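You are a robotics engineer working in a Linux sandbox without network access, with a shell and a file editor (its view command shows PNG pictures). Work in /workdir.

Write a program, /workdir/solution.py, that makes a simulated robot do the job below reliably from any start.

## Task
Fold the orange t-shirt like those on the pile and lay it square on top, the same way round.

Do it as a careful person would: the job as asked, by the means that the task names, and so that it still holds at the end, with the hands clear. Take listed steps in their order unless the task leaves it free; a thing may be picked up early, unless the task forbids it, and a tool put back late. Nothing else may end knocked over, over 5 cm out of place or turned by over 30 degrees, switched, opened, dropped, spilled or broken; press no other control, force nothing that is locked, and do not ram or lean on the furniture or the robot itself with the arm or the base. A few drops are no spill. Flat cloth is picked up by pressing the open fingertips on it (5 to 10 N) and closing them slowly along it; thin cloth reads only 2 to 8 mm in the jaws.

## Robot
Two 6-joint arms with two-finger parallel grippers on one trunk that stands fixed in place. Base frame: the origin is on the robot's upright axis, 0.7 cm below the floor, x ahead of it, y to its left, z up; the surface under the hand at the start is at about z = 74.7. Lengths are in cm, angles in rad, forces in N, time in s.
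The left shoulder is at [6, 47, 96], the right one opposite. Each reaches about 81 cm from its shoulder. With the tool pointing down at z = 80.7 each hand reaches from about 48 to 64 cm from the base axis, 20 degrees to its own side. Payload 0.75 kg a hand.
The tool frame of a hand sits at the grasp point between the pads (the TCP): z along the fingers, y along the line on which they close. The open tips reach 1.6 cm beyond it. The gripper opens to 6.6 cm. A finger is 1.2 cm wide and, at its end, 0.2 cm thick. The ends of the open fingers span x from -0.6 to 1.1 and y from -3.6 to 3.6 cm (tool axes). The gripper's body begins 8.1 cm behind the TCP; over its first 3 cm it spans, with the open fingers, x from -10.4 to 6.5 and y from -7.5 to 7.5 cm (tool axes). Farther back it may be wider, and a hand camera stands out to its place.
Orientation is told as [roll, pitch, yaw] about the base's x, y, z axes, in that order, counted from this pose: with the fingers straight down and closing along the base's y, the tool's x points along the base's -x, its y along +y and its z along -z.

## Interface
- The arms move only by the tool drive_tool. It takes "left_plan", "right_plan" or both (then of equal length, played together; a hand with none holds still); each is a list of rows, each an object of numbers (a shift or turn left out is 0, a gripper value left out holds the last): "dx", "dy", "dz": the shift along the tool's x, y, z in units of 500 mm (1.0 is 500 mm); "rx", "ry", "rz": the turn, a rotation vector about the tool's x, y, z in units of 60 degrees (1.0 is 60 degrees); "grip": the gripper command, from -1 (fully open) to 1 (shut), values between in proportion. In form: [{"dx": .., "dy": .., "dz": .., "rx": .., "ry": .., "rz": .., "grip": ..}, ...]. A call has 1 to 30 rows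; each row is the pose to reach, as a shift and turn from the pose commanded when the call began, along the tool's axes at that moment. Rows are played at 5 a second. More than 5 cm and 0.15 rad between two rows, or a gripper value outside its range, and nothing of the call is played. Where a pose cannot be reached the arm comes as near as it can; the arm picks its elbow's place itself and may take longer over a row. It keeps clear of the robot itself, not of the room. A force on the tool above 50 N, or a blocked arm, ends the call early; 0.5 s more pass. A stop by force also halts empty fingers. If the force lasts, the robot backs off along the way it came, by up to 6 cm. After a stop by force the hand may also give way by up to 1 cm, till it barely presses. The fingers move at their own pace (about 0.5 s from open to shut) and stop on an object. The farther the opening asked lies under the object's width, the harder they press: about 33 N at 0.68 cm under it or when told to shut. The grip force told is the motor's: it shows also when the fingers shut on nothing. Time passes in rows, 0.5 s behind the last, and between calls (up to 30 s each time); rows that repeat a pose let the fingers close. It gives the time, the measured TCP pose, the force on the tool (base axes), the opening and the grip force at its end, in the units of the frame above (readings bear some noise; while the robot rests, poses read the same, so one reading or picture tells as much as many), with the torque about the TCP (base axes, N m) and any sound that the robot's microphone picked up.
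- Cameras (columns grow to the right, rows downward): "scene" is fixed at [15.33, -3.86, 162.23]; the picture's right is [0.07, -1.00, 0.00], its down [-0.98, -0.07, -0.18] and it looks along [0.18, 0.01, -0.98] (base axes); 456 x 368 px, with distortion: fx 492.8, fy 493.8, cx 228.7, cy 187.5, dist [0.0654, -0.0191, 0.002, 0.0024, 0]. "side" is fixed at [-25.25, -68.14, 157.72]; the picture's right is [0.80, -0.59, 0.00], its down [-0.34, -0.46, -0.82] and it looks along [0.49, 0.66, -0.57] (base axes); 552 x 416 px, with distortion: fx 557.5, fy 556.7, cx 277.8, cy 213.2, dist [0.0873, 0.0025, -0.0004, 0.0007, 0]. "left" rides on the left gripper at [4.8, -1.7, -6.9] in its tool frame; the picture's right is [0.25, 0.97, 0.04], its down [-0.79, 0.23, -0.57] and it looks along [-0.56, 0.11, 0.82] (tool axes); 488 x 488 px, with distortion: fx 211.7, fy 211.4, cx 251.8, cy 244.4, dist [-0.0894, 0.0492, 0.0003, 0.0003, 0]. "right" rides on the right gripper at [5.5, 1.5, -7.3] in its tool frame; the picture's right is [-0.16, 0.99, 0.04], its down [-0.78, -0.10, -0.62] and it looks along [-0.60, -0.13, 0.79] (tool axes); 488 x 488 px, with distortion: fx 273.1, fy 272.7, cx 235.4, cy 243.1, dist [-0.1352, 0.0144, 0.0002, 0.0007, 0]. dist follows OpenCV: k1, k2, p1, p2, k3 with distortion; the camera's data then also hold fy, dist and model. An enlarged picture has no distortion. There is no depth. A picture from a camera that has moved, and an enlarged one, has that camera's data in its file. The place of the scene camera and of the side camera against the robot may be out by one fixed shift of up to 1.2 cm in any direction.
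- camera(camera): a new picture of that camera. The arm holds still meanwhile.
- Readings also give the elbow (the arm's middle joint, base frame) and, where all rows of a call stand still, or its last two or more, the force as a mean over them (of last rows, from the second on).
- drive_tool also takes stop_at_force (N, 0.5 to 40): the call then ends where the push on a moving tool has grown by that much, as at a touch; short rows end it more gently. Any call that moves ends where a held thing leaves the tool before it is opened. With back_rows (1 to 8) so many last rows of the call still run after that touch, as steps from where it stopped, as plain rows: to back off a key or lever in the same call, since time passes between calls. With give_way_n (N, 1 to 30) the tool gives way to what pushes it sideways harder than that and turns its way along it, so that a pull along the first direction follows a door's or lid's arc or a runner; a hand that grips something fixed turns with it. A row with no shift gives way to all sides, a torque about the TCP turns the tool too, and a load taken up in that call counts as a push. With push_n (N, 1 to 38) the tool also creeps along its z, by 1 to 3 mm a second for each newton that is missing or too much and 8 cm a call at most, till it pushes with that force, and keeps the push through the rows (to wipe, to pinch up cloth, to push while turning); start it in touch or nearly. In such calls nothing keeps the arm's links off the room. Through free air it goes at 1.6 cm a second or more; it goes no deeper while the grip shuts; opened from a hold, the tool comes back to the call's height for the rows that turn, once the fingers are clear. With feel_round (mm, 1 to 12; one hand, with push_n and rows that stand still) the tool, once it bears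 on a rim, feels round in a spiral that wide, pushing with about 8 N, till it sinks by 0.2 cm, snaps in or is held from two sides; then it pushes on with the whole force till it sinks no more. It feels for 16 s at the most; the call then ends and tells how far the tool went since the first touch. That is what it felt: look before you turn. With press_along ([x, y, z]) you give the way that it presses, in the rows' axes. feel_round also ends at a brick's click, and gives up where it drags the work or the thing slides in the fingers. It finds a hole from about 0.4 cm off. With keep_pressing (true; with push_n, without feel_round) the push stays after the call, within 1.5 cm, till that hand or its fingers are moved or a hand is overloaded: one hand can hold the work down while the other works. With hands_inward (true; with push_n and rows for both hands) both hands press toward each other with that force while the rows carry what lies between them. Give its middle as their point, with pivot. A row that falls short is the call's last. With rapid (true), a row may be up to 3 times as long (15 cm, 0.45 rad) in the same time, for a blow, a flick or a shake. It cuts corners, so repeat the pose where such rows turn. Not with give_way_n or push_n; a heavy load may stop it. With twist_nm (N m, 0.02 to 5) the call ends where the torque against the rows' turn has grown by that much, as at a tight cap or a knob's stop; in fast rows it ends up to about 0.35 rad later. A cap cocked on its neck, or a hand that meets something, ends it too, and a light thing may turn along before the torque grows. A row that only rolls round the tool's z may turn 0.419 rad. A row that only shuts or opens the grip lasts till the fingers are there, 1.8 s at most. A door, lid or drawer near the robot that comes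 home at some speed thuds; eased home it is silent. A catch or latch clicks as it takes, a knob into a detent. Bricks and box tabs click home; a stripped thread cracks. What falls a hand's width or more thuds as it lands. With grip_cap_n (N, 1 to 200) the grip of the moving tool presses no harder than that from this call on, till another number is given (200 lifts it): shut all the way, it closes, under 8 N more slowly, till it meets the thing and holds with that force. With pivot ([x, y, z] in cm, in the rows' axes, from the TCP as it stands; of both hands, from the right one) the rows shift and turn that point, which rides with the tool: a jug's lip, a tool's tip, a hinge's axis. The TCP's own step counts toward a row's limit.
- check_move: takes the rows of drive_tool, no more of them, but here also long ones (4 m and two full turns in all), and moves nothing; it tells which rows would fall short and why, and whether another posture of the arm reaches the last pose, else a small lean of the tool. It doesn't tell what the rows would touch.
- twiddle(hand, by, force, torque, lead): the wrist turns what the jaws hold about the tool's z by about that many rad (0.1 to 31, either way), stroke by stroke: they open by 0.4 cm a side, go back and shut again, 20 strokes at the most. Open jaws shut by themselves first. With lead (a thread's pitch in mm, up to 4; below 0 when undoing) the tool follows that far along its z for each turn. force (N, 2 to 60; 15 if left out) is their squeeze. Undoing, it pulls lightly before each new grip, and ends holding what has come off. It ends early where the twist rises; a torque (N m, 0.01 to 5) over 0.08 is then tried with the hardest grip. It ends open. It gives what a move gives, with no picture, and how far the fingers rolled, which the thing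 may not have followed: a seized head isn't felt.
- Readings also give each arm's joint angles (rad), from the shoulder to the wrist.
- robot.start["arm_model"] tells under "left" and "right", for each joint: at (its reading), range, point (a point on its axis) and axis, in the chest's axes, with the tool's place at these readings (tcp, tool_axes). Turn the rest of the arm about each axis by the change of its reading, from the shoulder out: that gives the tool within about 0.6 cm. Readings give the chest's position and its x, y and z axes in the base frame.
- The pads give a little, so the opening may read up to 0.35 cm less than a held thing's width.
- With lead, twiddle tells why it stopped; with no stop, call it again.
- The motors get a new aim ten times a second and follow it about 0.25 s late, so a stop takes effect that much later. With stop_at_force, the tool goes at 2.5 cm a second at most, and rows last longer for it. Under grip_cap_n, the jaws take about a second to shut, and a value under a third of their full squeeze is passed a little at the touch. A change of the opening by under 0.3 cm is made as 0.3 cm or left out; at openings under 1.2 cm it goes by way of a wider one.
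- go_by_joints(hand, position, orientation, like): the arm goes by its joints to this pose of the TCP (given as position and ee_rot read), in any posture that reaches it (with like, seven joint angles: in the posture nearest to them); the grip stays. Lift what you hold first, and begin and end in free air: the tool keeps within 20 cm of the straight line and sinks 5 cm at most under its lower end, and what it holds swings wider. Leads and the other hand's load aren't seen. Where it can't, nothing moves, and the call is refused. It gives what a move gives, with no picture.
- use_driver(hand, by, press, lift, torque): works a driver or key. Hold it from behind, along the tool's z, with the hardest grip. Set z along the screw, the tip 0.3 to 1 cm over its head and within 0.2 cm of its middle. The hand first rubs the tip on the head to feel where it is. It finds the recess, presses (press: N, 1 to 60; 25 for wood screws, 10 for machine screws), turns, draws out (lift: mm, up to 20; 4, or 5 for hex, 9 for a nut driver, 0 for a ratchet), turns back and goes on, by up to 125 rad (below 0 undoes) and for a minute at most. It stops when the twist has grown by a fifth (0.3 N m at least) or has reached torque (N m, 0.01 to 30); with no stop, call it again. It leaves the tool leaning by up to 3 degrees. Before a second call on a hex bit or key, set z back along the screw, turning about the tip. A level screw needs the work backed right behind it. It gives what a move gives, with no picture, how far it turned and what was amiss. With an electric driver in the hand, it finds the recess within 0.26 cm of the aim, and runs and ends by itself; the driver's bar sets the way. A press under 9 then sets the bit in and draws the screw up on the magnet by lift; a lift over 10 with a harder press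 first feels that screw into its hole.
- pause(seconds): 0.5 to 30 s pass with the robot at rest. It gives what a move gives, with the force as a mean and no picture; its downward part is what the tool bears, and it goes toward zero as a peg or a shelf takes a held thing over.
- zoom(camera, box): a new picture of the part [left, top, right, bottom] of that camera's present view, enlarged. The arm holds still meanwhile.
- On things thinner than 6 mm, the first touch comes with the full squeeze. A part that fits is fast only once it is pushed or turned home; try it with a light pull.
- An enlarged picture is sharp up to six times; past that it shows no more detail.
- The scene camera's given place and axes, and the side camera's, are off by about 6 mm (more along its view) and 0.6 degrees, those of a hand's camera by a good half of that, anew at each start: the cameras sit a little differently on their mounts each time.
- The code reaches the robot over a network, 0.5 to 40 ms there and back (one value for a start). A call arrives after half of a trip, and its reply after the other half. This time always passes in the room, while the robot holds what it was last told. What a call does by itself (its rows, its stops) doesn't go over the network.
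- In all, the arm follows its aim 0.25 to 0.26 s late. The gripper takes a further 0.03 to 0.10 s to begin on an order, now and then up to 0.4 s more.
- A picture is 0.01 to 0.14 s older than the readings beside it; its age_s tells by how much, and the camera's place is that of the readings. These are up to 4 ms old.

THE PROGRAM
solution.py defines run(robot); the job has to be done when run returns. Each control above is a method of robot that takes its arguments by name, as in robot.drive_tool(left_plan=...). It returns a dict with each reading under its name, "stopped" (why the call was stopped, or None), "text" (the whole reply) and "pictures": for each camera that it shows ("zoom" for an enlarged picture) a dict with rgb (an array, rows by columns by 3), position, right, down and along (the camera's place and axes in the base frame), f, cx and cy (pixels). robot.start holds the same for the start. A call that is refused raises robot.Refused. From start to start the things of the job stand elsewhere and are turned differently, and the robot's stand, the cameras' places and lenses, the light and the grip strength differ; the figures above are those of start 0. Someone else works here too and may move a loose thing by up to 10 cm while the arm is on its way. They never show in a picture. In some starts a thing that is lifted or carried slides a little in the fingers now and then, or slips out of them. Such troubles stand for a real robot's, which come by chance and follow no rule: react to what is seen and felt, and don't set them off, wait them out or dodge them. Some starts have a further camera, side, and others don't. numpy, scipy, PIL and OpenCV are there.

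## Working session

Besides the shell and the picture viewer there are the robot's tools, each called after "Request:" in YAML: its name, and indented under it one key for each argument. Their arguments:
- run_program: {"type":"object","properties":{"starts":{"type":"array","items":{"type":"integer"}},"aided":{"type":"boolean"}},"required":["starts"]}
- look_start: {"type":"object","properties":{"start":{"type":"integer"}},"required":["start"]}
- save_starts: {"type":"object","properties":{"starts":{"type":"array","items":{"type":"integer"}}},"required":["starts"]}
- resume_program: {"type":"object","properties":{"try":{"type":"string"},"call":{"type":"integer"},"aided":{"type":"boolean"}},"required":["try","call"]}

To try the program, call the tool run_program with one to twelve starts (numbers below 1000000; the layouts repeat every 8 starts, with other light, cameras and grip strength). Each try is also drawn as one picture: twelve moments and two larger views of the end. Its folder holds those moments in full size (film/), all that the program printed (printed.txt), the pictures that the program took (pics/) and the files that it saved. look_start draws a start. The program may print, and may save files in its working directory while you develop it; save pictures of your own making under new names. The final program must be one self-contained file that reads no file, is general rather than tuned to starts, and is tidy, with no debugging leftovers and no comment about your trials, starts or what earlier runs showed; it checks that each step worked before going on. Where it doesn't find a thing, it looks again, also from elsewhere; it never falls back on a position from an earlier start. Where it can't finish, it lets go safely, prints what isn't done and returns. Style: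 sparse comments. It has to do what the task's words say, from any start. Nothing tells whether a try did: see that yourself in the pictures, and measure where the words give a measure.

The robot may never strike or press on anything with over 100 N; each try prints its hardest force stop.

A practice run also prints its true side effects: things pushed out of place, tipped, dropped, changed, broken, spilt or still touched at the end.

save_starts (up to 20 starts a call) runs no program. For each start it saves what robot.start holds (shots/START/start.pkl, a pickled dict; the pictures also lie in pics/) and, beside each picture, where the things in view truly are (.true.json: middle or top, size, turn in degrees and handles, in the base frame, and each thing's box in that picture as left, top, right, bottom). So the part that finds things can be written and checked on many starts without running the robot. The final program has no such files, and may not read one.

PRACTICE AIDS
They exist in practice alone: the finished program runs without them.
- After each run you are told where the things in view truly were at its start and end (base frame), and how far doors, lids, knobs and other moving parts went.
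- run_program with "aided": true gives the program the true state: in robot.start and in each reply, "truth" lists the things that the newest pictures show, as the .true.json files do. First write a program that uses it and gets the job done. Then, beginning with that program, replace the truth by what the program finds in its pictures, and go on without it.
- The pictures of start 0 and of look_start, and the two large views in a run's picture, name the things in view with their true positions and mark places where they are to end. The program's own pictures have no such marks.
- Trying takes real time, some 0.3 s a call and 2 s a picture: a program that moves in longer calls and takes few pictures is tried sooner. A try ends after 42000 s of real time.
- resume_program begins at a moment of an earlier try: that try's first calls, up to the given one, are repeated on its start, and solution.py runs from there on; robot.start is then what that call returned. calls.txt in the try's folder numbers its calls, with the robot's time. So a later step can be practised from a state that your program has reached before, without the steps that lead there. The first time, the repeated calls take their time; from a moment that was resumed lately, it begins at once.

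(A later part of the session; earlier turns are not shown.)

```bash
cd /workdir/dev; cat shirt.py job.py
```

```text
# Half of the flat shirt: along (from the neck towards the collar's side) and across.
NAPE, NECK, SHOULDER, CUFF, UNDERCUFF, ARMPIT, HEM, HEM_MIDDLE = HALF = np.array(
    [[-1.5, 0], [0, 5.3], [-4.8, 14.7], [-14, 26.3], [-21, 21], [-19.8, 17], [-46.6, 16.5], [-46.6, 0]])
ROOM = np.array([[0, 27], [-22, 27], [-22, 17], HEM])


class Pose:
    """Where the shirt lies: its neck, and the heading from the hem to the neck."""

    def __init__(self, x, y, angle):
        self.origin, self.angle, self.axes = np.array([x, y]), wrap(angle), frame(angle)

    def world(self, points):
        return self.origin + np.asarray(points) @ self.axes

    def local(self, points):
        return (np.asarray(points) - self.origin) @ self.axes.T


def along(corners, side=1):
    """Points one centimetre apart on a run of the half outline, each with its outward normal."""
    rows = []
    for a, b in zip(corners, corners[1:]):
        count = max(1, int(round(distance(a, b))))
        rows += [[a + (b - a) * (i + .5) / count, unit(b - a)[::-1] * [1, -1]] for i in range(count)]
    return np.array(rows) * [1, side]


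def misfit(sight, pose, marks):
    """Distance of each mark from the outline, the more where the outline faces another way."""
    points, normals = pose.world(marks[:, 0]), marks[:, 1] @ pose.axes
    facing = (sample(sight.depth, points - normals) - sample(sight.depth, points + normals)) / 2
    return np.hypot(sample(sight.depth, points), 2 * (1 - facing))


def refine(sight, pose, marks):
    x = [*pose.origin, pose.angle]
    for noise in (2, .8):
        x = least_squares(lambda x: sample(sight.depth, Pose(*x).world(marks[:, 0])), x, loss='cauchy', f_scale=noise,
                          x_scale=[1, 1, .04], diff_step=1e-3, max_nfev=30).x
    return Pose(*x)


class Side:
    """One side of the shirt, from its hem corner to its cuff; sign is that of its across values."""

    def __init__(self, pose, sign, cuff, hem, sleeve):
        self.pose, self.sign, self.cuff, self.hem, self.sleeve = pose, sign, cuff, hem, sleeve


def find_sides(sight):
    """Stretches of the outline that run straight from a corner to an armpit and on round a sleeve."""
    ring = ndimage.gaussian_filter1d(outline(sight.mask), 2, axis=0, mode='wrap')
    sides = []
    for tip in sight.tips():
        for way in (1, -1):
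            run = np.roll(ring, -np.argmin(distance(ring, tip)), 0)[::way]
            lengths = np.cumsum(distance(run, np.roll(run, 1, 0)))
            run = np.column_stack([np.interp(np.arange(0, 60, .5), lengths, values) for values in run.T])
            seam = run[10:36]
            axis = np.linalg.svd(seam - seam.mean(0))[2][0]
            axes = frame(heading(axis * np.sign(axis @ (seam[-1] - seam[0]))))
            sign = -np.sign(np.sum(sample(sight.depth, seam + axes[1]) - sample(sight.depth, seam - axes[1])))
            corner = seam.mean(0) + axes[0] * ((tip - seam.mean(0)) @ axes[0])
            pose = Pose(*(corner - HEM * [1, sign] @ axes), heading(axes[0]))
            a, c = (pose.local(run) * [1, sign]).T
            top = 44 + np.argmax((c + .25 * a)[44:105])
            armpit = np.argmax(c[42:74] - c[32:64] > 3) + 32
            straight = np.ptp(c[10:36]) < 1.5 and -5 < c[0] - HEM[1] < 2.5
            sleeve = c[armpit + 10] - c[armpit] > 3 and top - armpit < 44 and 21 < c[top] < 33 and -28 < a[top] < -7
            if straight and sleeve and all(distance(run[top], s.cuff) > 4 or s.sign != sign for s in sides):
                sides.append(Side(pose, sign, run[top], tip, run[top + 10]))
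    return sides


class Body:
    """A shirt whose hem and side seams lie flat; lists hold its left and its right part, seen from the hem."""

    def __init__(self, sight, pose, marks):
        self.pose = pose
        ring = outline(sight.mask)
        a, c = pose.local(ring).T
        self.hems = [ring[np.argmax(s * c - a - 99 * (a > -36))] for s in (1, -1)]
        self.cuffs = [ring[np.argmax(s * c + .25 * a - 99 * (a < -28))] for s in (1, -1)]
        self.spans = abs(pose.local(self.cuffs)[:, 1])
        shoulders = np.concatenate([along([NECK, SHOULDER], s) for s in (1, -1)])
        self.lacking = -sample(sight.depth, pose.world(shoulders[:, 0])).reshape(2, -1).mean(1)
        tops = sight.ends_at(pose, np.outer((1, -1), (4, 5, 6, 12, 13, 14)).ravel(), -24)[:, 0].reshape(2, 2, 3).mean(2)
        self.slopes = tops[:, 0] - tops[:, 1]
        self.surplus = area(sight.mask & ~morph(polygon(pose.world([*ROOM, *ROOM[::-1] * [1, -1]])), cv2.MORPH_DILATE, 2))
        self.fit = np.mean(misfit(sight, pose, marks) < 1.8) - self.surplus / 200


def find_body(sight):
    """The flat body between two corners that lie a hem's width apart, or None."""
    marks = np.concatenate([along([ARMPIT - [6, 0], HEM, HEM_MIDDLE], s) for s in (1, -1)])
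    bodies = []
    for left, right in permutations(sight.tips(), 2):
        if 26 < distance(left, right) < 39:
            angle = heading(left - right) - np.pi / 2
            bodies.append(Body(sight, refine(sight, Pose(*(left + right) / 2 - HEM[0] * frame(angle)[0], angle), marks), marks))
    return max((body for body in bodies if body.fit > .55), key=lambda body: body.fit, default=None)
STATIONS = ((34, 21, 119, -.035), (37.5, 20, 120, .15), (41, 19, 120, .34))
PILE_STATIONS = ((44, 44, 120, .3), (36, 46, 119, 0))
SEARCH_STATIONS = ((54, 36, 118, .45), (48, 13, 116, .4))
FOLDED = Block((0, 0), 0, 21.5, 19.5, 5.6)
THIN = .1
BITE = 3.9
import os, re; VAR = int(np.random.default_rng().integers(1000)); log('VAR', VAR, os.getcwd())  #D


class Failed(Exception):
    """The job cannot be finished."""


class Setback(Exception):
    """A step did not work; the shirt has to be looked at anew."""


class Missed(Setback):
    """A pinch caught nothing; the shirt still lies as it did."""


def expect(condition, trouble, kind=Setback):
    if not condition:
        raise kind(trouble)


class Bench:
    """Looking at the table, and the ways in which the hands handle cloth on it."""

    def __init__(self, robot):
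        self.robot, self.rig = robot, Rig(robot)
        self.hands = self.left, self.right = self.rig.hands
        self.pile, self.covered, self.misses = None, False, []
        self.count = 0; self.truth = {}  #D

    def tiles(self, camera):
        rows, columns = self.robot.start['pictures'][camera]['rgb'].shape[:2]
        w, h = columns // 2 + 6, rows // 2 + 6
        boxes = [[u, v, u + w, v + h] for v in ((0, rows - h) if camera == 'scene' else (0,)) for u in (0, columns - w)]
        replies = [self.robot.zoom(camera=camera, box=box) for box in boxes]
        self.truth.update({(t['name'], round(t['top_z']) if 'folded' in t['name'] else 0): t for r in replies for t in r.get('truth') or []})  #D
        return [reply['pictures']['zoom'] for reply in replies]

    def park(self, hands):
        routes = {}
        for hand in hands:
            raised, home = at(hand.pos, max(hand.pos[2], 100)), np.array([30, 45 * hand.side, 112])
            routes[hand] = [(raised, None), ((raised + home) / 2, upright(hand.outward(raised))), (home, DOWN, OPEN)]
        if not self.rig.move(routes):
            for hand in hands:
                hand.pos, hand.rot = routes[hand][-1][:2]
        for hand in hands:
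            self.rig.settle(hand)

    def shoot(self, further):
        self.truth = {}  #D
        self.park(self.hands)
        views = [View(self.tiles('scene'))]
        for station in STATIONS + further:
            x, y, z, tilt = station
            hands = [self.right] if station in PILE_STATIONS else self.hands
            self.rig.move({h: [((x, y * h.side, z), upright(0, tilt))] for h in hands}, rest=1)
            views += [View(self.tiles(h.name), (h.seen_pos, h.seen_rot)) for h in hands]
        return views

    def survey(self):
        """Line the cameras up, find the table by sight and touch, and find the pile."""
        self.known = views = self.shoot(PILE_STATIONS)
        z, links = register(views, [], 74.7, 2)
        self.table = find_table(views, np.concatenate([pairs[:, 0] for _, _, pairs in links]))
        self.top = polygon(self.table)
        for view in views:
            view.classify(z, self.top)
        self.z = self.touch(views, z)
        log('table z %.2f stereo %.2f' % (self.z, z), self.table.round(0).tolist())  #D
        self.rig.floor = self.z - .6
        links = register(views, [], self.z, .1, rough=False)[1]
        log('links', [sum(len(p) for a, b, p in links if v in (a, b)) for v in views])  #D
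        sight = self.interpret(views, 'survey')
        self.home = Pose(*self.pile.centre, self.pile.angle)
        return sight

    def touch(self, views, z):
        room = ndimage.distance_transform_edt(self.top & ~np.any([v.cloth for v in views], 0)) / SCALE
        hand = self.left
        spot = GRID.reshape(-1, 2)[np.argmax(np.minimum(room, 10) - .3 * abs(distance(GRID, hand.shoulder[:2]) - 46) - 9 * (GRID[..., 0] < 32))]
        self.rig.move({hand: [(at(spot, z + 20), DOWN), (at(spot, z + TIP + 4), DOWN)]})
        for _ in range(4):
            self.rig.move({hand: [(at(spot, z + TIP - 5), DOWN)]}, step=.5, stop_at_force=6)
            height = hand.seen_pos[2]
            self.rig.move({hand: [(hand.pos - .4 * UP, DOWN)]})
            if hand.seen_pos[2] > height - .25:
                self.rig.move({hand: [(at(spot, z + 20), DOWN)]})
                return height - TIP
        raise Failed('the table was not felt')

    def look(self, tag, further=()):
        views = self.shoot(further)
        for view, known in zip(views, self.known):
            view.error = known.error
        register(views[len(self.known):], self.known, self.z, .01)
        return self.interpret(views, tag)

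    def glance(self, tag):
        """A look with the fixed camera alone, while the hands stay where they are."""
        view = View(self.tiles('scene'))
        view.error = self.known[0].error
        view.classify(self.z, self.top)
        sight = Sight([view], self.z, self.top, self.pile)
        self.dump(sight, tag)  #D
        return sight

    def interpret(self, views, tag):
        for view in views:
            view.classify(self.z, self.top)
        pile = follow_block(views, self.z, self.pile) if self.covered else find_block(views, self.z, FOLDED, self.pile and self.pile.centre)
        if pile and (not self.pile or self.pile.guessed or distance(pile.centre, self.pile.centre) > 1.5 or len(views) >= len(self.known)):
            self.pile = pile
            log('pile', pile.centre, round(np.degrees(pile.angle)), np.array([pile.length, pile.width, pile.height]))  #D
        sight = Sight(views, self.z, self.top, self.pile)
        missing = 'pile' if not self.pile or self.pile.guessed else 'shirt' if sight.area < 100 and not self.covered else None
        if self.pile: self.dump(sight, tag)  #D
        if missing and len(views) <= len(self.known):
            return self.look(tag, PILE_STATIONS + SEARCH_STATIONS)
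        expect(not missing, f'the {missing} was not found', Failed)
        return sight

    def dump(self, sight, tag):  #D
        self.count += 1; V = sight.views  #D
        self.tee = self.truth.get(('orange t-shirt', 0)); t = self.tee or {}  #D
        log('LOOK', self.count, tag, 'area %.0f' % sight.area, t.get('own_corners'), t.get('neck'), t.get('lies_open'), 'real %.0f' % (time.time() - T0))  #D
        slabs = sorted((t for t in self.truth.values() if 'folded' in t['name']), key=lambda t: -t['top_z']); log(' slabs', [t['centre'][:2] for t in slabs])  #D
        if self.covered and slabs and t: P = Pose(*slabs[0]['centre'][:2], self.pile.angle); log(' true', P.local(np.array(t['corners'])[:, :2]).round(1).tolist(), 'pile', P.local(np.array(slabs[0]['corners'])[:, :2]).round(1).tolist(), 'neck', P.local(t['neck'][:2]), 'thick %.1f' % (t['top_z'] - slabs[0]['top_z']))  #D
        pack = [([{k: (cv2.imencode('.jpg', v, [cv2.IMWRITE_JPEG_QUALITY, 96])[1] if k == 'rgb' else v) for k, v in tile.items()} for tile in v.tiles], v.tool, v.error) for v in V]  #D
        pickle.dump(dict(views=pack, z=self.z, table=self.table, pile=self.pile.__dict__, truth=list(self.truth.values()), mask=np.packbits(sight.mask)), open('look%02d_%s.pkl' % (self.count, tag), 'wb'))  #D
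        W = [v.seen * (1 / (1 + (distance(GRID, v.origin[:2]) / (v.origin[2] - self.z) * 3) ** 2)) ** 4 * (v.rgb.max(2) > 40) for v in V]  #D
        im = (sum(v.rgb * w[..., None] for v, w in zip(V, W)) / np.maximum(sum(W), 1e-12)[..., None]).clip(0, 255).astype('u1')  #D
        cv2.imwrite('look%02d_%s.jpg' % (self.count, tag), im[..., ::-1])  #D

    def snap(self, tag, camera, point, size):  #D
        r_ = self.robot.camera(camera=camera); c = r_['pictures'][camera]; d = np.asarray(point) - c['position']; w = d @ c['along']  #D
        u, v, r = c['cx'] + c['f'] * (d @ c['right']) / w, c['cy'] + c['f'] * (d @ c['down']) / w, min(c['f'] * size / 2 / abs(w), 180)  #D
        u, v = np.clip(u, r, c['rgb'].shape[1] - r), np.clip(v, r, c['rgb'].shape[0] - r)  #D
        im = self.robot.zoom(camera=camera, box=[int(u - r), int(v - r), int(u + r), int(v + r)])['pictures']['zoom']['rgb']  #D
        t = next((t for t in r_.get('truth') or [] if 'own_corners' in t), None); t and log(' snap', tag, t['own_corners'], t['neck'], [h.gap for h in self.hands])  #D
        self.count += 1; cv2.imwrite('snap%02d_%s.jpg' % (self.count, tag), (im if camera in ('scene', 'side') else im[::-1, ::-1])[..., ::-1])  #D

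    def watch(self, hand, eye, target):  #D
        d = np.subtract(target, eye); far = distance(hand.pos, eye) > 1  #D
        if far: self.rig.move({hand: [(at(eye, 104), upright(heading(d), .3), OPEN), (eye, upright(heading(d), np.pi / 2 + np.arcsin(unit(d)[2]) - .1))]})  #D

    def peek(self, tag, always=False):  #D
        if always or tag in ('hung', 'lifted', 'above', 'half', 'lain'):  #D
            c = (self.left.fingertips + self.right.fingertips) / 2  #D
            self.snap(tag, 'side' if 'side' in self.robot.start['pictures'] else 'scene', at(c, (c[2] + self.z) / 2), 60 if tag in ('hung', 'taut') else 44)  #D

    def near_edge(self, *ys):
        return np.interp(ys, self.table[[0, 3], 1], self.table[[0, 3], 0]).max()

    @property
    def hem_line(self):
        return max(self.near_edge(-14, 14) + 1.5, 26.5)

    @property
    def pile_edge(self):
        return self.pile.corners()[:, 1].max()

    def carry(self, *stages, **options):
        """Move hands that hold cloth through stages, each of which has a pose for every hand."""
        expect(self.rig.move({h: [stage[h] for stage in stages] for h in stages[0]}, **options), 'an arm could not follow')
        self.check_hold(stages[0])

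    def check_hold(self, hands, kind=Setback):
        expect(all(THIN < h.gap < 2.5 for h in hands), 'a hand has no hold of the cloth', kind)

    def pinch_rot(self, hand, spot, way):
        return hand.pinching([at(spot, self.z), at(spot - 2.6 * way, self.z)], heading(way))

    def pinch(self, grips, gap=4.6, rots=None, tries=2):
        """grips: for each hand the spot where its fingers are to meet, and the way in which one of them sweeps there."""
        rots, sweeps, above = dict(rots or {}), {}, {}
        for hand, (spot, way) in grips.items():
            rot = rots.setdefault(hand, self.pinch_rot(hand, spot, way))
            log('pinch', hand.name, spot, round(np.degrees(heading(way))), None if rot is None else np.degrees(Rot.from_matrix(rot @ DOWN.T).as_euler('xyz')).round())  #D
            expect(rot is not None, 'the cloth is out of reach')
            sweeps[hand] = gap / 2 * at(rot[:2, 1] * (1 if rot[:2, 1] @ way > 0 else -1), -abs(rot[2, 1]))
            above[hand] = at(spot, self.z) - sweeps[hand] - (TIP + .9) * rot[:, 2]

        # Coming from behind takes up the joints' friction before the sweep begins.
        behind = {h: above[h] - 2 * unit(at(sweeps[h], 0)) for h in grips}
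        routes = {h: [(behind[h] + 14 * UP, rots[h], opening(gap)), (behind[h] + 3.3 * UP, rots[h])] for h in grips}
        self.misses += [spot for spot, _ in grips.values()]
        expect(self.rig.move(routes, rest=1), 'an arm could not get to the cloth')
        self.rig.steer({h: (above[h], rots[h]) for h in grips})
        self.press([{h: (h.pos + t * sweeps[h], h.rot, opening((1 - t) * gap)) for h in grips} for t in (0, 0, *np.linspace(0, 1, 7), 1)], 6)
        empty = {h: (spot + 1.6 * way, way) for h, (spot, way) in grips.items() if h.gap <= THIN}
        self.misses[-len(grips):] = [grips[h][0] for h in empty]
        if empty and tries > 1:
            self.let_go(empty)
            self.pinch(empty, gap, rots, tries - 1)
        self.check_hold(grips, Missed)

    def press(self, rows, force):
        before = {h: h.seen_pos - h.pos for h in rows[0]}
        if self.rig.play(rows, push_n=force):
            for hand in before:
                hand.pos = hand.pos + hand.rot[:, 2] * (.2 - (hand.lag + before[hand]) @ hand.rot[:, 2])
                hand.adrift = True

    def slide(self, hand, start, end, height):
        """Slide folded cloth from one pose to another, with the open fingertips pressed on its middle."""
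        spin = wrap(end.angle - start.angle)
        farther = max(start, end, key=lambda p: distance(p.origin, hand.shoulder[:2]))
        yaw = hand.outward(farther.origin) - spin * (farther is end)
        first, last = ({hand: (at(p.origin, self.z + height + TIP), upright(a), OPEN)} for p, a in ((start, yaw), (end, yaw + spin)))
        pos, rot = first[hand][:2]
        expect(self.rig.move({hand: [(pos + 12 * UP, rot, OPEN), (pos + 3.5 * UP, rot)]}, rest=1), 'an arm could not get to the cloth')
        self.rig.steer({hand: (pos + .5 * UP, rot)})
        offset = hand.pos - pos - 1.2 * UP
        rows = [row[hand] for row in [first] * 3 + between(first, last, 1.8, .1)]
        self.press([{hand: (pos + offset, hand.reaching(pos + offset, rot, .3), OPEN)} for pos, rot, _ in rows], 4)
        self.peek('slid')  #D
        self.rig.move({hand: [(hand.pos - at(hand.lag, -3), None), (hand.pos - at(hand.lag, -12), None)]}, step=2)

    def let_go(self, hands, gap=4.5):
        self.rig.move({h: [(None, None, opening(gap)), (None, None), (h.pos + 10 * UP, None)] for h in hands})
```

```bash
cd /workdir/dev; cat unfold.py fold.py
```

```text
HANG = 55
HEM_SPAN = 28
APART = np.array([.5, -.5])


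class Spreader(Bench):
    """Getting the shirt to lie open and face down, its hem towards the robot."""

    def grip_at(self, sight, tip):
        way = sight.inward(tip, 5)
        return tip + BITE * way, way

    def spare(self, hand, sight, tip):
        """How well the hand gets to a tip; negative if it cannot pinch there, or has kept missing there."""
        spot, way = self.grip_at(sight, tip)
        hopeless = (depth_inside(self.table, spot) < 1.5 or depth_inside(self.pile.corners(), [spot, spot - 5 * way]).max() > -4.5
                    or sum(distance(spot, miss) < 3.5 for miss in self.misses) > 2)
        return -1 if hopeless or self.pinch_rot(hand, spot, way) is None else 71 - distance(spot, hand.shoulder[:2])

    def trail(self, hand, sight, tip):
        """Lift the shirt by one tip and lower it halfway, so that its lowest tip lies free; gives the way it went."""
        self.pinch({hand: self.grip_at(sight, tip)}, gap=5.6)
        start, way = np.array([max(self.near_edge(0) + 16, 40), -4 * hand.side]), np.array([0, hand.side])
        rot = upright(hand.outward(start))
        self.carry(*({hand: pose} for pose in (
            (hand.pos + 22 * UP, upright(hand.yaw)), (at(start, self.z + HANG + 6), rot), (None, None),
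            (at(start, self.z + HANG - 1), rot), (at(start + 25 * way, self.z + HANG - 24), rot))))
        return way

    def drop(self, hand, way):
        self.carry({hand: (at(hand.pos[:2] + (10 if hand is self.left else 2) * way, self.z + 9), None)})
        self.let_go([hand], JAWS)
        self.lead = -way

    def pair(self, xs, ys, heights):
        """Poses of both hands with their fingertips at these places over the table."""
        places = np.broadcast_arrays(xs, ys, heights)
        return {h: (np.array([x, y, self.z + TIP + height]), upright(h.turned)) for h, x, y, height in zip(self.hands, *places)}

    def line_of_hands(self):
        return wrap(heading(self.left.pos - self.right.pos) - np.pi / 2)

    def wheel(self, centre, span, height, angle=0):
        """Raise both hands and turn the line between them, till it runs across that heading."""
        a, b = (h.pos[:2] for h in self.hands)
        first, last = np.array([*(a + b) / 2, distance(a, b), self.line_of_hands()]), np.array([*centre, span, angle])
        stages = [{}, {}, {}, {}]
        for hand in self.hands:
            shares = np.array([0, .3, .65, 1])
            spots = [p[:2] + hand.side * p[2] / 2 * frame(p[3])[1] for p in first + np.outer(shares, last - first)]
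            rolls = np.interp(shares, (0, 1), [wrap(hand.yaw - hand.outward(spots[0])), wrap(hand.turned - hand.outward(spots[-1]))])
            for stage, spot, roll, level in zip(stages, spots, rolls, (14, .72 * height, height, height)):
                stage[hand] = at(spot, max(hand.pos[2], self.z + TIP + level)), upright(hand.outward(spot) + roll)
        self.carry(*stages)

    def lay_taut(self):
        """Stretch the held shirt between the hands and lay it down towards the robot."""
        for hand in self.hands:
            hand.turned = np.clip(wrap(hand.yaw - self.line_of_hands() + hand.side * .6), -1.1, 1.1) - hand.side * .6
        self.wheel((57, 0), 38, 42)
        for span in np.arange(42, 58, 3):
            self.carry(self.pair(57, span * APART, 42))
            reached = distance(self.left.seen_pos, self.right.seen_pos)
            log('span %.1f reached %.1f' % (span, reached))  #D
            if span - reached > 2.6:
                break
        self.peek('taut')  #D
        ys, near = (reached - 1) * APART, max(self.near_edge(-25, 25) + 4, 28.5)
        self.carry(*(self.pair(x, ys, height) for x, height in ((70, 39), (58, 27), (near + 6, 6), (near + 1, 3), (near, 1.8))), rapid=True)
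        self.let_go(self.hands)
        self.lead = np.array([1, 0])

    def spread(self, hand, sight, tip):
        """Hold the shirt by this tip and by the one that then hangs lowest, and lay it down taut."""
        other = self.right if hand is self.left else self.left
        self.park([other])
        way = self.trail(hand, sight, tip)
        sight = self.glance('trail')
        tip = min(sight.tips(), key=lambda p: p @ way)
        if self.spare(other, sight, tip) < 0 or distance(tip, hand.pos[:2]) < 14:
            return self.drop(hand, way)
        self.pinch({other: self.grip_at(sight, tip)}, gap=5.6)
        self.lay_taut()

    def take_tips(self, sight, tips):
        """Pinch the first tip with the left hand and the second with the right; False if they cannot."""
        ahead, abreast = unit(tips[0] - tips[1])
        if abreast < -.25 or min(self.spare(h, sight, tip) for h, tip in zip(self.hands, tips)) < 0:
            return False
        grips = {h: self.grip_at(sight, tip) for h, tip in zip(self.hands, tips)}
        if abreast < .35:
            near = self.right if ahead > 0 else self.left
            self.pinch({near: grips.pop(near)}, gap=5.2)
            self.carry({near: (near.pos + [1, 8 * near.side, 5], None)})
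        self.pinch(grips, gap=5.2)
        return True

    def lay_by_hem(self):
        """Hang the shirt from its hem corners, swing it out and lay it down towards the robot."""
        for hand in self.hands:
            hand.turned = np.copysign(np.pi / 2, wrap(hand.yaw - self.line_of_hands()))
        x = self.hem_line + 2.8
        self.wheel((54, 0), HEM_SPAN + 1.5, 52)
        self.peek('hung')  #D
        path = (54, 52), (54, 52), (69.5, 49.5), *[(69.5, 49.5)] * (1 + VAR % 2), (57.5, 32.5), (x + 5, 6.5), (x + 1, 3.5)
        self.carry(*(self.pair(x, (HEM_SPAN + .03 * height) * APART, height) for x, height in path), step=5.3, rapid=True)
        self.rig.steer(self.pair(x, HEM_SPAN * APART, 1.5), step=2)

    def change_hands(self):
        """Set the hem down along the line between the arms, and let each hand take the other's corner."""
        xs = np.array([54, max(self.near_edge(-3, 20) + 5, 30)])
        for hand, x in zip(self.hands, xs):
            out = hand.outward((x, -2))
            hand.turned = out + np.clip(np.copysign(np.pi / 2, wrap(hand.yaw - self.line_of_hands())) - np.pi / 2 - out, -2.4, 2.4)
        self.wheel((xs.mean(), 19), np.ptp(xs), 46, -np.pi / 2)
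        self.carry(self.pair(xs, 22, 21), self.pair(xs, 3, 5), self.pair(xs, -2, 1.8))
        self.let_go(self.hands)
        sight = self.look('across')
        tips = [min(sight.tips(), key=lambda tip: distance(tip, (x, -5))) for x in (xs[1] - 3, xs[0] + 3)]
        expect(distance(*tips) > 20 and self.take_tips(sight, tips), 'the hem corners do not lie free')

    def open_out(self, face_up):
        """With the hem corners in hand, lay the shirt flat on its front."""
        if not face_up:
            self.lay_by_hem()
        if face_up or self.glance('face').face_up:
            self.change_hands()
            self.lay_by_hem()
        self.rig.move({h: [(None, None, opening(2.5)), (h.pos + [-1.5, 3.5 * h.side, .5], None)] for h in self.hands}, step=1.2)
        self.let_go(self.hands)
        self.lead = np.array([1, 0])

    def loosen(self, sight, sides):
        """One step towards two known corners that the hands can take."""
        def nearer(tip):
            return max(self.hands, key=lambda h: self.spare(h, sight, tip) + .01 * h.side * tip[1])

        def handy(tips):
            return [tip for tip in tips if self.spare(nearer(tip), sight, tip) > 0]
        cuffs, tips = handy(side.cuff for side in sides), handy(sight.tips()) or handy(outline(sight.mask)[::4 * SCALE])
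        expect(tips, 'the shirt lies out of reach', Failed)
        if self.lead is None and not cuffs:
            hand = self.left if self.spare(self.left, sight, tips[0]) > 3 else nearer(tips[0])
            return self.drop(hand, self.trail(hand, sight, tips[0]))
        tip = cuffs[0] if cuffs else max(tips[:5], key=lambda t: t @ self.lead)
        self.spread(nearer(tip), sight, tip)
TAPER = 3.5
CURL = 1.7


class Folder(Spreader):
    """Folding the open shirt: both sides in, then the hem up to the collar."""

    def fold_over(self, hands, creases, targets, heights, way, rots):
        """Carry the pinched edges over their creases to the targets, and wipe them flat there."""
        for share, rounds in ((1, 2), (.35, 1), (0, 1)):
            spots, levels = targets + share * (creases - targets), heights + share * (.85 * distance(creases, targets) + .3)
            self.rig.steer({h: h.touching(at(xy, self.z + level), rot) for h, xy, level, rot in zip(hands, spots, levels, rots)}, rounds, step=2)
            self.check_hold(hands)
            log('over', [(h.fingertips - at(xy, self.z)).round(1).tolist() for h, xy in zip(hands, spots)])  #D
        self.peek('over')  #D
        wipes = [min(5, 1.4 * (73.5 - distance(xy, h.shoulder[:2]))) for h, xy in zip(hands, targets)]
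        self.rig.move({h: [(h.pos + at(.3 * way, 0), rot, opening(2.5)), (h.pos + at(wipe * way, .6), rot)]
                       for h, rot, wipe in zip(hands, rots, wipes)}, step=.9)
        self.peek('wiped')  #D
        self.rig.move({h: [(h.pos + 10 * UP, rot)] for h, rot in zip(hands, rots)})

    def fold_side(self, sight, pose, sign, line, heights):
        """Fold one side in by its sleeve and its hem corner; line is how far from the middle the crease passes the chest."""
        hands, out = self.hands[::sign], sign * pose.axes[1]
        chest, waist = pose.world([[CUFF[0], sign * (line + CURL)], [HEM[0], sign * (line + CURL - TAPER)]])
        axis = unit(chest - waist)
        hem = sight.edge(pose.world([-35, 11 * sign]), -pose.axes[0])
        corner = sight.edge(hem + max(2.8, 28.6 - hem[0]) * pose.axes[0], out)

        # The sleeve is taken as near to the shoulder as the hand can carry it over.
        places = np.arange(-9.5, -19, -.5)
        edges = sign * sight.sides_at(pose, places)[:, int(sign < 0)]
        for place, edge in zip(places, edges):
            spots = np.array([pose.world([place, sign * min(edge - 3.4, 20.5)]), corner - 3.5 * out])
            creases = chest + np.outer((spots - chest) @ axis, axis)
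            targets = 2 * creases - spots + np.outer([-.5, -.8], axis)
            if edge > edges.max() - 3 and distance(targets[0], hands[0].shoulder[:2]) < 72:
                break
        log('fold side', sign, pose.local(spots).round(1).tolist(), line, targets.round(1).tolist())  #D
        self.pinch({h: (spot, -out) for h, spot in zip(hands, spots)}, gap=5)
        sleeve_rot, hem_rot = (upright(2 * pose.angle - h.yaw, tilt) for h, tilt in zip(hands, (.5, 0)))
        self.fold_over(hands, creases, targets, heights, -out, [sleeve_rot, turn(.45 * sign * at(axis, 0)) @ hem_rot])

    def fold_second_side(self, pose, line):
        sight = self.look('half')
        marks = np.concatenate([along([NAPE, NECK]), along([NAPE, NECK, SHOULDER], -1), along([ARMPIT, HEM, HEM_MIDDLE], -1)])
        pose = refine(sight, pose, marks)
        edge = sight.sides_at(pose, range(-42, -5, 3))[:, 0]
        log('half', pose.origin, np.degrees(pose.angle), 'edge', edge, 'fit', np.mean(misfit(sight, pose, marks) < 1.5), sight.face_up)  #D
        expect(np.mean(misfit(sight, pose, marks) < 1.5) > .7, 'the shirt does not lie flat')
        expect(5.5 < edge.min() and edge.max() < 13, 'the first side is not folded straight')
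        chest = edge[-6:].mean()
        self.fold_side(sight, pose, -1, line + .7 * (line + .3 - chest), (2.7, 2.1))
        return pose

    def fold_hem(self, pose):
        sight = self.look('strip')
        places = np.arange(-43, -5)
        slope, offset = np.polyfit(places[9:] + 20, sight.sides_at(pose, places[9:]).mean(1), 1)
        pose = Pose(*pose.world([-20, offset]), pose.angle + .6 * slope)
        pose = Pose(*pose.world([sight.ends_at(pose, np.arange(-7, 8), 0)[:, 0].reshape(3, 5).max(1)[::2].mean(), 0]), pose.angle)
        edges = sight.sides_at(pose, places)
        widths = edges[:, 0] - edges[:, 1]
        span = max(widths[1:5].mean() - 5.6, 9.6)
        across = edges[1:5].mean() + span * APART
        hems = sight.ends_at(pose, across, -30)[:, 1]
        log('strip', pose.origin, np.degrees(pose.angle), 'widths', widths[::3], 'middles', edges.mean(1)[::3], 'hems', hems)  #D
        expect(abs(widths[-18:].mean() - self.pile.width) < 2.5 and widths.max() < self.pile.width + 3 and widths[2:].min() > 13,
               'the sides are not folded to width')
        held, way = np.column_stack([hems + 3.7, across]), pose.axes[0]
        held[:, 0] += np.maximum(0, self.near_edge(-6, 6) + 5.6 - pose.world(held)[:, 0])

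        # The hands stand back to back; they lean, if the robot's front lets them, so that the outer fingers scrape up every layer.
        lean = np.clip((pose.world(held)[:, 0].min() - 28.6) / 10, -.25, .12)
        rots = {h: upright(pose.angle + 1.45 * h.side, -.22) for h in self.hands}
        self.pinch({h: (spot, way) for h, spot in zip(self.hands, pose.world(held))}, 5.2,
                   {h: turn(-lean * at(pose.axes[1], 0)) @ rot for h, rot in rots.items()})
        self.peek('hem')  #D
        held[:, 1] += APART
        ends = np.column_stack([-1 - held[:, 0] + hems.mean(), held[:, 1] - across.mean() + edges[-18:].mean()])

        # The hands reach the collar only once the strip has been drawn nearer by its raised hem.
        def raised(shift):
            return {h: h.touching(at(spot, self.z + 22), rots[h]) for h, spot in zip(self.hands, pose.world(held + [shift, 0]))}
        self.carry(raised(8), step=2.5)
        self.rig.steer(raised(-2), step=2)
        self.peek('drawn')  #D
        drawn = np.mean([p[0] - pose.local(h.fingertips[:2])[0] for h, p in zip(self.hands, held)]) + 10.2
        n0 = self.tee.get('neck', 0) if self.tee else 0; s = self.glance('drawn'); log('drawn', drawn, 'true', self.tee and distance(n0, self.tee['neck']), 'seen', s.ends_at(pose, np.arange(-7, 8), -22)[:, 0], [h.fingertips[2] - self.z for h in self.hands])  #D
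        pose = Pose(*pose.world([-drawn, 0]), pose.angle)
        self.fold_over(self.hands, pose.world((held + ends) / 2), pose.world(ends), (3.4, 3.4), way, rots.values())
        return pose
```

```bash
cd /workdir/dev; cat stack.py main.py exp.py
```

```text
PILE_GYRATION = 7.7
CREASE_PLACE = np.array([37.5, 13])
PUSH_TILTS = (*np.arange(.4, .9, .02), *np.arange(.38, .2, -.02))


class Stacker(Folder):
    """Bringing the pile to where both hands reach it, laying the folded shirt on it and pushing it back."""

    def packet(self, sight, pose):
        """Pose of the middle of the folded shirt's crease, the shirt's length, and its width at the crease."""
        pose = Pose(*middle(sight.mask), pose.angle)
        places = np.arange(-7, 8)
        for _ in range(2):
            sides, ends = sight.sides_at(pose, places), sight.ends_at(pose, places, 0)
            skew = (np.polyfit(places, sides.mean(1), 1)[0] - np.polyfit(places, ends[:, 1], 1)[0]) / 2
            pose = Pose(*pose.world([0, sides.mean()]), pose.angle + skew)
        length, widths = np.percentile(ends[:, 0], 80) - ends[:, 1].mean(), sides[:, 0] - sides[:, 1]
        log('packet', pose.origin, np.degrees(pose.angle), 'size %.1f %.1f' % (length, widths.mean()), 'fill %.2f' % (sight.area / length / widths.mean()), ends.T[:, ::2].round(1).tolist(), sides.T[:, ::2].round(1).tolist(), self.tee and (self.tee['corners'], self.tee['top_z'] - self.z))  #D
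        expect(abs(length - 1 - self.pile.length) < 3 and abs(widths.mean() - self.pile.width) < 3.5
               and .85 < sight.area / length / widths.mean() < 1.06, 'the shirt is not folded to size')
        return Pose(*pose.world([ends[:, 1].mean(), sides[:4].mean()]), pose.angle), length, widths[:4].mean()

    def push_course(self, goal):
        """Poses of the pile on an arc towards the goal, and the pose, in the pile's frame, of the fingers that drive it so."""
        pile = self.pile
        shift = distance(goal.origin, pile.centre)
        spin = np.clip(wrap(goal.angle - pile.angle), -.09 * shift, .09 * shift)
        course, length = heading(goal.origin - pile.centre) - spin / 2, shift / np.sinc(spin / 2 / np.pi)
        way, across = frame(course - pile.angle)
        lines = np.outer(np.array([-2.9, 2.9]) - PILE_GYRATION ** 2 * spin / length, across)
        depths = (np.array([pile.length, pile.width]) / 2 + np.sign(way) * lines) / np.maximum(abs(way), 1e-6)
        contacts = lines - np.outer(depths.min(1), way)
        poses = [Pose(*pile.centre + t * length * np.sinc(t * spin / 2 / np.pi) * frame(course + t * spin / 2)[0], pile.angle + t * spin)
                 for t in np.linspace(0, 1, int(length / 1.5) + 2)]
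        return poses, Pose(*contacts.mean(0), heading(contacts[1] - contacts[0]) - np.pi / 2)

    def push_pile(self, goal):
        """Push low against the pile's side with the open fingers, as far as one hand can."""
        poses, fingers = self.push_course(goal)
        routes = {}
        for hand in self.hands:
            route = routes[hand] = []
            flip = abs(wrap(poses[len(poses) // 2].angle + fingers.angle - hand.outward(self.pile.centre))) > 1.9
            for pose, gap in [(poses[0], 3.2), *((pose, -1.6) for pose in poses)]:
                spot, yaw = at(pose.world(fingers.world([-gap, 0])), self.z + 1.4), pose.angle + fingers.angle
                rot = hand.first_to_reach([spot], (upright(yaw, tilt) @ turn(flip * np.pi * UP) for tilt in PUSH_TILTS))
                if rot is None:
                    break
                route.append((spot - TIP * rot[:, 2], rot))
        hand = max(self.hands, key=lambda h: len(routes[h]))
        log('push', self.pile.centre, round(np.degrees(self.pile.angle)), 'to', goal.origin, round(np.degrees(goal.angle)), 'fingers', fingers.origin, round(np.degrees(fingers.angle)), len(poses), [len(r) - 1 for r in routes.values()])  #D
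        if len(routes[hand]) < 3:
            return False
        (start, rot), *route = routes[hand]
        self.rig.move({hand: [(at(start, self.z + 26), upright(hand.outward(start)), OPEN), (start + 13 * UP, rot), (start + 3 * UP, rot)]}, rest=1)
        self.rig.steer({hand: (start, rot)})
        self.rig.move({hand: [(pos + hand.lag * UP, rot) for pos, rot in route]})
        self.rig.steer({hand: route[-1]})
        self.peek('pushed')  #D
        back = hand.pos - hand.lag * [1, 1, 0] - at(3.5 * frame(poses[len(route) - 1].angle + fingers.angle)[0], -1)
        self.rig.move({hand: [(back, None), (back + 15 * UP, None)]})
        self.pile = self.pile.moved(poses[len(route) - 1])
        return True

    def slide_pile(self, goal):
        pile = self.pile
        beyond = Pose(*goal.origin + 2.5 * unit(goal.origin - pile.centre), goal.angle + .1 * wrap(goal.angle - pile.angle))
        self.slide(self.right, Pose(*pile.centre, pile.angle), beyond, pile.height)
        self.pile = pile.moved(goal)

    def make_room(self, sight):
        """Slide the pile aside if it stands where the shirt is to be spread."""
        for _ in range(3):
            if self.pile_edge < -28.5:
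                break
            self.slide_pile(Pose(max(self.pile.centre[0], self.near_edge(-30, -50) + 13), -43, 0))
            sight = self.look('room', PILE_STATIONS)
        return sight

    def bring_together(self, pose):
        """Slide the folded shirt and the pile side by side before the robot."""
        stand = Pose(max(self.near_edge(3, -32) + 12.5, 41), -7, 0)
        for _ in range(5):
            crease, length, width = self.packet(self.look('packet', PILE_STATIONS if self.pile.centre[1] < -20 else ()), pose)
            shirt_there = distance(crease.origin, CREASE_PLACE) < 2 and abs(wrap(crease.angle - np.pi / 2)) < .15
            pile_there = distance(self.pile.centre, stand.origin) < 3 and abs(wrap(self.pile.angle)) < .2
            if shirt_there and pile_there:
                return crease, length, width
            if not shirt_there:
                pose = Pose(*CREASE_PLACE + [0, length / 2] + unit(CREASE_PLACE - crease.origin), np.pi / 2 + .1 * wrap(np.pi / 2 - crease.angle))
                self.slide(self.left, Pose(*crease.world([length / 2, 0]), crease.angle), pose, 2.2)
            if not pile_there:
                self.slide_pile(stand)
        raise Setback('the shirt and the pile could not be brought together')

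    def return_pile(self):
        home = self.home
        x, y = self.pile.centre
        if self.covered and y > -14 and self.push_pile(Pose(np.clip(home.origin[0], x, x + 2.5), max(home.origin[1], -21), 0)):
            self.look('pushed', PILE_STATIONS)
        for _ in range(4):
            if distance(home.origin, self.pile.centre) < 1.5:
                break
            if not self.covered:
                self.slide_pile(home)
            elif not self.push_pile(home):
                break
            self.look('pushed', PILE_STATIONS)
        log('home', home.origin, np.degrees(home.angle))  #D
        return distance(home.origin, self.pile.centre) < 4.5 and abs(wrap(home.angle - self.pile.angle)) < .45

    def holding(self, xy, height, facing, lean, span, tilts=(.4, .4)):
        """Poses of both hands with their fingertips on either side of xy, tilted so that their bodies keep apart."""
        across = at(frame(facing)[1], 0)
        return {h: h.touching(at(xy, self.z + height) + h.side * span / 2 * across, turn(-lean * across) @ upright(facing - h.side * np.pi / 2, tilt))
                for h, tilt in zip(self.hands, tilts)}

    def lay_on_pile(self, pose):
        """The shirt hangs from both ends of its crease; drawn back over the pile, it comes to lie face up."""
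        crease, length, width = self.bring_together(pose)
        pile, facing, span, drop = self.pile, crease.angle - np.pi, max(width - 6, 12.4), length - 2.3
        self.rig.move({self.left: [((44, 24, self.z + 26), upright(-1.7))]})
        self.pinch({h: (crease.world([3.2, -h.side * span / 2]), crease.axes[0]) for h in self.hands}, 6,
                   {h: rot for h, (_, rot) in self.holding(crease.world([3, 0]), 0, facing, -.26, span, (.3, .56)).items()}, tries=1)
        self.carry({h: (h.pos + at(crease.axes[0], 6), None) for h in self.hands}, step=1.5)
        self.peek('lifted')  #D
        tips = crease.local([h.fingertips[:2] for h in self.hands])[:, 1]
        span, aside = np.ptp(tips), -tips.mean()
        log('span', span, 'aside', aside)  #D

        def over(place, height, lean):
            return self.holding(pile.centre + [place, aside] @ pile.axes, pile.height + height, pile.angle, lean, span)
        high, edge, first = pile.height + drop + 6, pile.length / 2, [*crease.world([2, 0]), facing + .3]
        self.carry(self.holding(crease.world([8, 0]), 15, facing, -.1, span, (.3, .56)), self.holding(first, high, first[2], 0, span), step=2.5)
        self.peek('lifted')  #D
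        path = np.linspace(first, [*pile.centre + (edge + 5.5) * pile.axes[0], pile.angle], 5)[1:]
        self.carry(*(self.holding(p, high, p[2], 0, span) for p in path), step=2.5)
        self.rig.steer(over(edge + 5.5, drop - 2.5, 0), step=2, rest=1)
        self.check_hold(self.hands)
        self.peek('above')  #D
        self.covered = True
        self.rig.steer(over(edge - 7, drop - 2.7, .2), 1, step=1.5)
        self.rig.steer(over(edge - 15, drop - 8, .25), 1, step=1.5)
        self.peek('half')  #D
        self.rig.steer(over(.4 - drop / 2, 2.5, .25), step=1.5)
        self.peek('lain')  #D
        self.rig.move({h: [(None, None, opening(4)), (h.pos - 4 * h.rot[:, 2] - at(pile.axes[0], 0), None)] for h in self.hands}, step=1)
        self.rig.move({h: [(h.pos + 10 * UP, None)] for h in self.hands})

    def overhang(self):
        """How far cloth juts out over the pile: for each of two places on the left, the right, the collar's end and the crease."""
        pile = self.pile
        views = self.look('top').views
        level = self.z + pile.height + .8
        for view in views:
            view.classify(level, self.top)
        sight, pose = Sight(views, level, polygon(pile.corners())), Pose(*pile.centre, pile.angle)
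        over = np.concatenate([abs(sight.sides_at(pose, (5, -6))).T - pile.width / 2, abs(sight.ends_at(pose, (5, -5), 0)).T - pile.length / 2])
        log('overhang', over.round(1).tolist(), 'lime', [pose.local(p).round(1).tolist() for v in views for p, r in limes(v, level, 2.5)])  #D
        return over
class Job(Stacker):
    def __init__(self, robot):
        super().__init__(robot)
        self.lead = None
        self.hem_lays, self.fresh = 0, True

    def release(self):
        """Open both hands, after setting down what they still carry."""
        holder = next((h for h in self.hands if h.grip > .9 and h.gap > THIN and h.seen_pos[2] > self.z + 16), None)
        others = [h for h in self.hands if h is not holder]
        self.let_go(others, JAWS)
        self.park(others)
        if holder:
            spot = (42, 26) if holder is self.left else (40, 8)
            rot = upright(holder.outward(spot))
            self.rig.move({holder: [(at(holder.pos, self.z + 45), None), (at(spot, self.z + 45), rot), (at(spot, self.z + 9), rot)]})
            self.let_go([holder], JAWS)
            self.park([holder])

    def insist(self, step, *arguments):
        """Repeat a step whose pinch came up empty."""
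        for _ in range(2):
            try:
                return step(*arguments)
            except Missed:
                log('MISSED')  #D
                self.release()
        return step(*arguments)

    def lies_ready(self, sight, body):
        hem = body.pose.world(HEM_MIDDLE)
        collar_free = body.slopes.mean() - 2 * max(0, body.lacking.max() - 1) > 3.2 - self.hem_lays
        return (body.fit > .88 and body.spans.min() > 18.5 and collar_free and not sight.face_up
                and abs(body.pose.angle) < .15 and abs(hem[1]) < 3.5 and abs(body.pose.world([-17, 0])[1]) < 4
                and -3 < hem[0] - self.hem_line < 2.5)

    def unfold(self, sight, body):
        """Take the hem corners if they lie free, else the cuffs, else any tip."""
        sides = find_sides(sight) if sight.area > 650 else []
        ring = outline(sight.mask)
        hems = [body.hems] if body and body.fit > .85 and self.hem_lays < 3 else []
        cuffs = [body.cuffs] if body and body.spans.min() > 21 else []
        cuffs += [(s.cuff, ring[np.argmax(distance(ring, s.hem))]) for s in sides if distance(ring, s.hem).max() > 46]
        log('SIDES', [(s.sign, round(np.degrees(s.pose.angle)), s.cuff.round().tolist(), s.hem.round().tolist(), False) for s in sides], 'up', sight.face_up)  #D

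        def take(pairs):
            return any(distance(*tips) > 20 and self.take_tips(sight, sorted(tips, key=lambda tip: -tip[1])) for tips in pairs)
        lays, self.hem_lays = self.hem_lays, 0
        if take(hems):
            log('DO open_out')  #D
            wrong_face = sight.face_up and abs(body.pose.angle) < 1.2 and sight.area > 1350
            self.open_out(wrong_face)
            self.hem_lays = 1 if wrong_face else lays + 1
        elif take(cuffs):
            log('DO lay_taut')  #D
            self.lay_taut()
        else:
            log('DO loosen')  #D
            self.loosen(sight, sides)
        self.misses, self.fresh = [], True

    def advance(self, sight):
        """Take the shirt one step on; True once it lies on the pile."""
        body = find_body(sight) if sight.area > 750 else None
        if body: log('BODY', body.pose.world(HEM_MIDDLE), round(np.degrees(wrap(body.pose.angle))), 'fit %.2f surplus %d' % (body.fit, body.surplus), body.spans, body.lacking, body.slopes, sight.face_up)  #D
        if not (body and self.fresh and self.lies_ready(sight, body)):
            self.unfold(sight, body)
            return False
        log('DO fold')  #D
        line, self.fresh = self.pile.width / 2 - 1.1, False
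        self.fold_side(sight, body.pose, 1, line, (2, 1.9))
        pose = self.insist(self.fold_second_side, body.pose, line)
        self.insist(self.lay_on_pile, self.insist(self.fold_hem, pose))
        self.overhang()
        return True

    def work(self, sight):
        for _ in range(30):
            try:
                if self.advance(self.make_room(sight)):
                    return expect(self.return_pile(), 'the pile is not back in its place', Failed)
            except (Setback, self.robot.Refused) as trouble:
                log('SETBACK', trouble)  #D
                self.release()
                self.covered, self.lead = False, None
            sight = self.look('open')
            if time.time() - T0 > LIMIT: raise Failed('out of time')  #D
        raise Failed('the shirt is not folded')


def run(robot):
    job = Job(robot)
    try:
        job.work(job.survey())
        log('DONE')  #D
    except (Failed, Setback, robot.Refused) as trouble:
        job.release()
        print('Not done:', trouble)
        log('FAILED', trouble)  #D
    except Exception: import traceback; log(traceback.format_exc()); print(traceback.format_exc()[-150:])  #D
    pickle.dump(TRACK, open('track.pkl', 'wb')); log('real', time.time() - T0)  #D
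LIMIT = 4200  #D
def main(robot):
    job, sight = begin(robot); L, R = job.hands; rig = job.rig; z = job.z
    crease, length, width = job.packet(sight, Pose(0, 0, 0))
    def twist(hand, start, end, spin, height):
        yaw = hand.outward(end) - spin / 2
        a, b, c = ({hand: (at(p, z + height + TIP), upright(t), OPEN)} for p, t in ((start, yaw), (end, yaw), (end, yaw + spin)))
        pos, rot = a[hand][:2]
        rig.move({hand: [(pos + 12 * UP, rot, OPEN), (pos + 3.5 * UP, rot)]}, rest=1)
        rig.steer({hand: (pos + .5 * UP, rot)})
        offset = hand.pos - pos - 1.2 * UP
        rows = [row[hand] for row in [a] * 3 + between(a, b, 2.2, .1)] + [(b[hand][0], upright(yaw + t * spin), OPEN) for t in (*np.linspace(0, 1.08, 11), 1.08, 1)]
        job.press([{hand: (pos + offset, hand.reaching(pos + offset, rot, .3), OPEN)} for pos, rot, _ in rows], 3)
        rig.move({hand: [(hand.pos - at(hand.lag, -3), None), (hand.pos - at(hand.lag, -12), None)]}, step=2)
    twist(L, crease.world([length / 2, 0]), (40.5, 13), np.pi, 2.2)
    job.slide_pile(Pose(42, -11, 0))
    crease, length, width = job.packet(job.look('turned'), Pose(0, 0, np.pi))
    way = -crease.axes[0]; facing = heading(way); pile = job.pile; span = 11
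    def held(xy, height, facing, lean=0, span=span):
        across = at(frame(facing)[1], 0)
        return {h: h.touching(at(xy, z + height) + h.side * span / 2 * across, turn(-lean * across) @ upright(facing + 1.45 * h.side, -.2)) for h in job.hands}
    def see(tag, size=36, cams=('scene', 'left')): [job.snap(tag, c, (L.fingertips + R.fingertips) / 2 - 4 * UP, size) for c in cams]
    spot = crease.world([length - 6.5, 0])
    job.snap('before', 'scene', at(crease.world([12, 0]), z), 36)
    job.pinch({h: (spot + h.side * span / 2 * frame(facing)[1], way) for h in job.hands}, 6.5, {h: r for h, (_, r) in held(spot, 0, facing, .15).items()}, tries=1)
    see('shut')
    for d, h in ((2, 7), (7, 15), (8, 29)):
        job.carry(held(spot + d * way, h, facing, 0, span + .7), step=2); see('h%d' % h)
    drop = length - 6.5
    def over(a, h, lean=0): return held(pile.centre + a * pile.axes[0], pile.height + h, pile.angle, lean, span + .7)
    a0 = 1.5 - length / 2
    job.carry(over(a0, drop + 6), step=2.5)
    rig.steer(over(a0, drop + 1.5), step=2, rest=1); see('above')
    for t in (.35, .8, 1.15, 1.42):
        rig.steer(over(a0 + (drop - 1.3) * np.sin(t), (drop - 1) * np.cos(t) + t * .5), 1, step=1.5); see('t%.1f' % t, cams=('scene',))
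    see('lain')
    rig.move({h: [(None, None, opening(3)), (h.pos + at(7 * pile.axes[0], .5), None)] for h in job.hands}, step=1)
    see('wiped')
    rig.move({h: [(h.pos + 10 * UP, None)] for h in job.hands})
    job.covered = True
    job.overhang(); [job.snap('end', c, at(pile.centre, z + 7), 32) for c in ('scene', 'right', 'left')]
    job.park([R]); job.watch(L, (46, 20, 88), at(pile.centre, z + 6)); job.snap('end', 'left', at(pile.centre, z + 6), 32)
```

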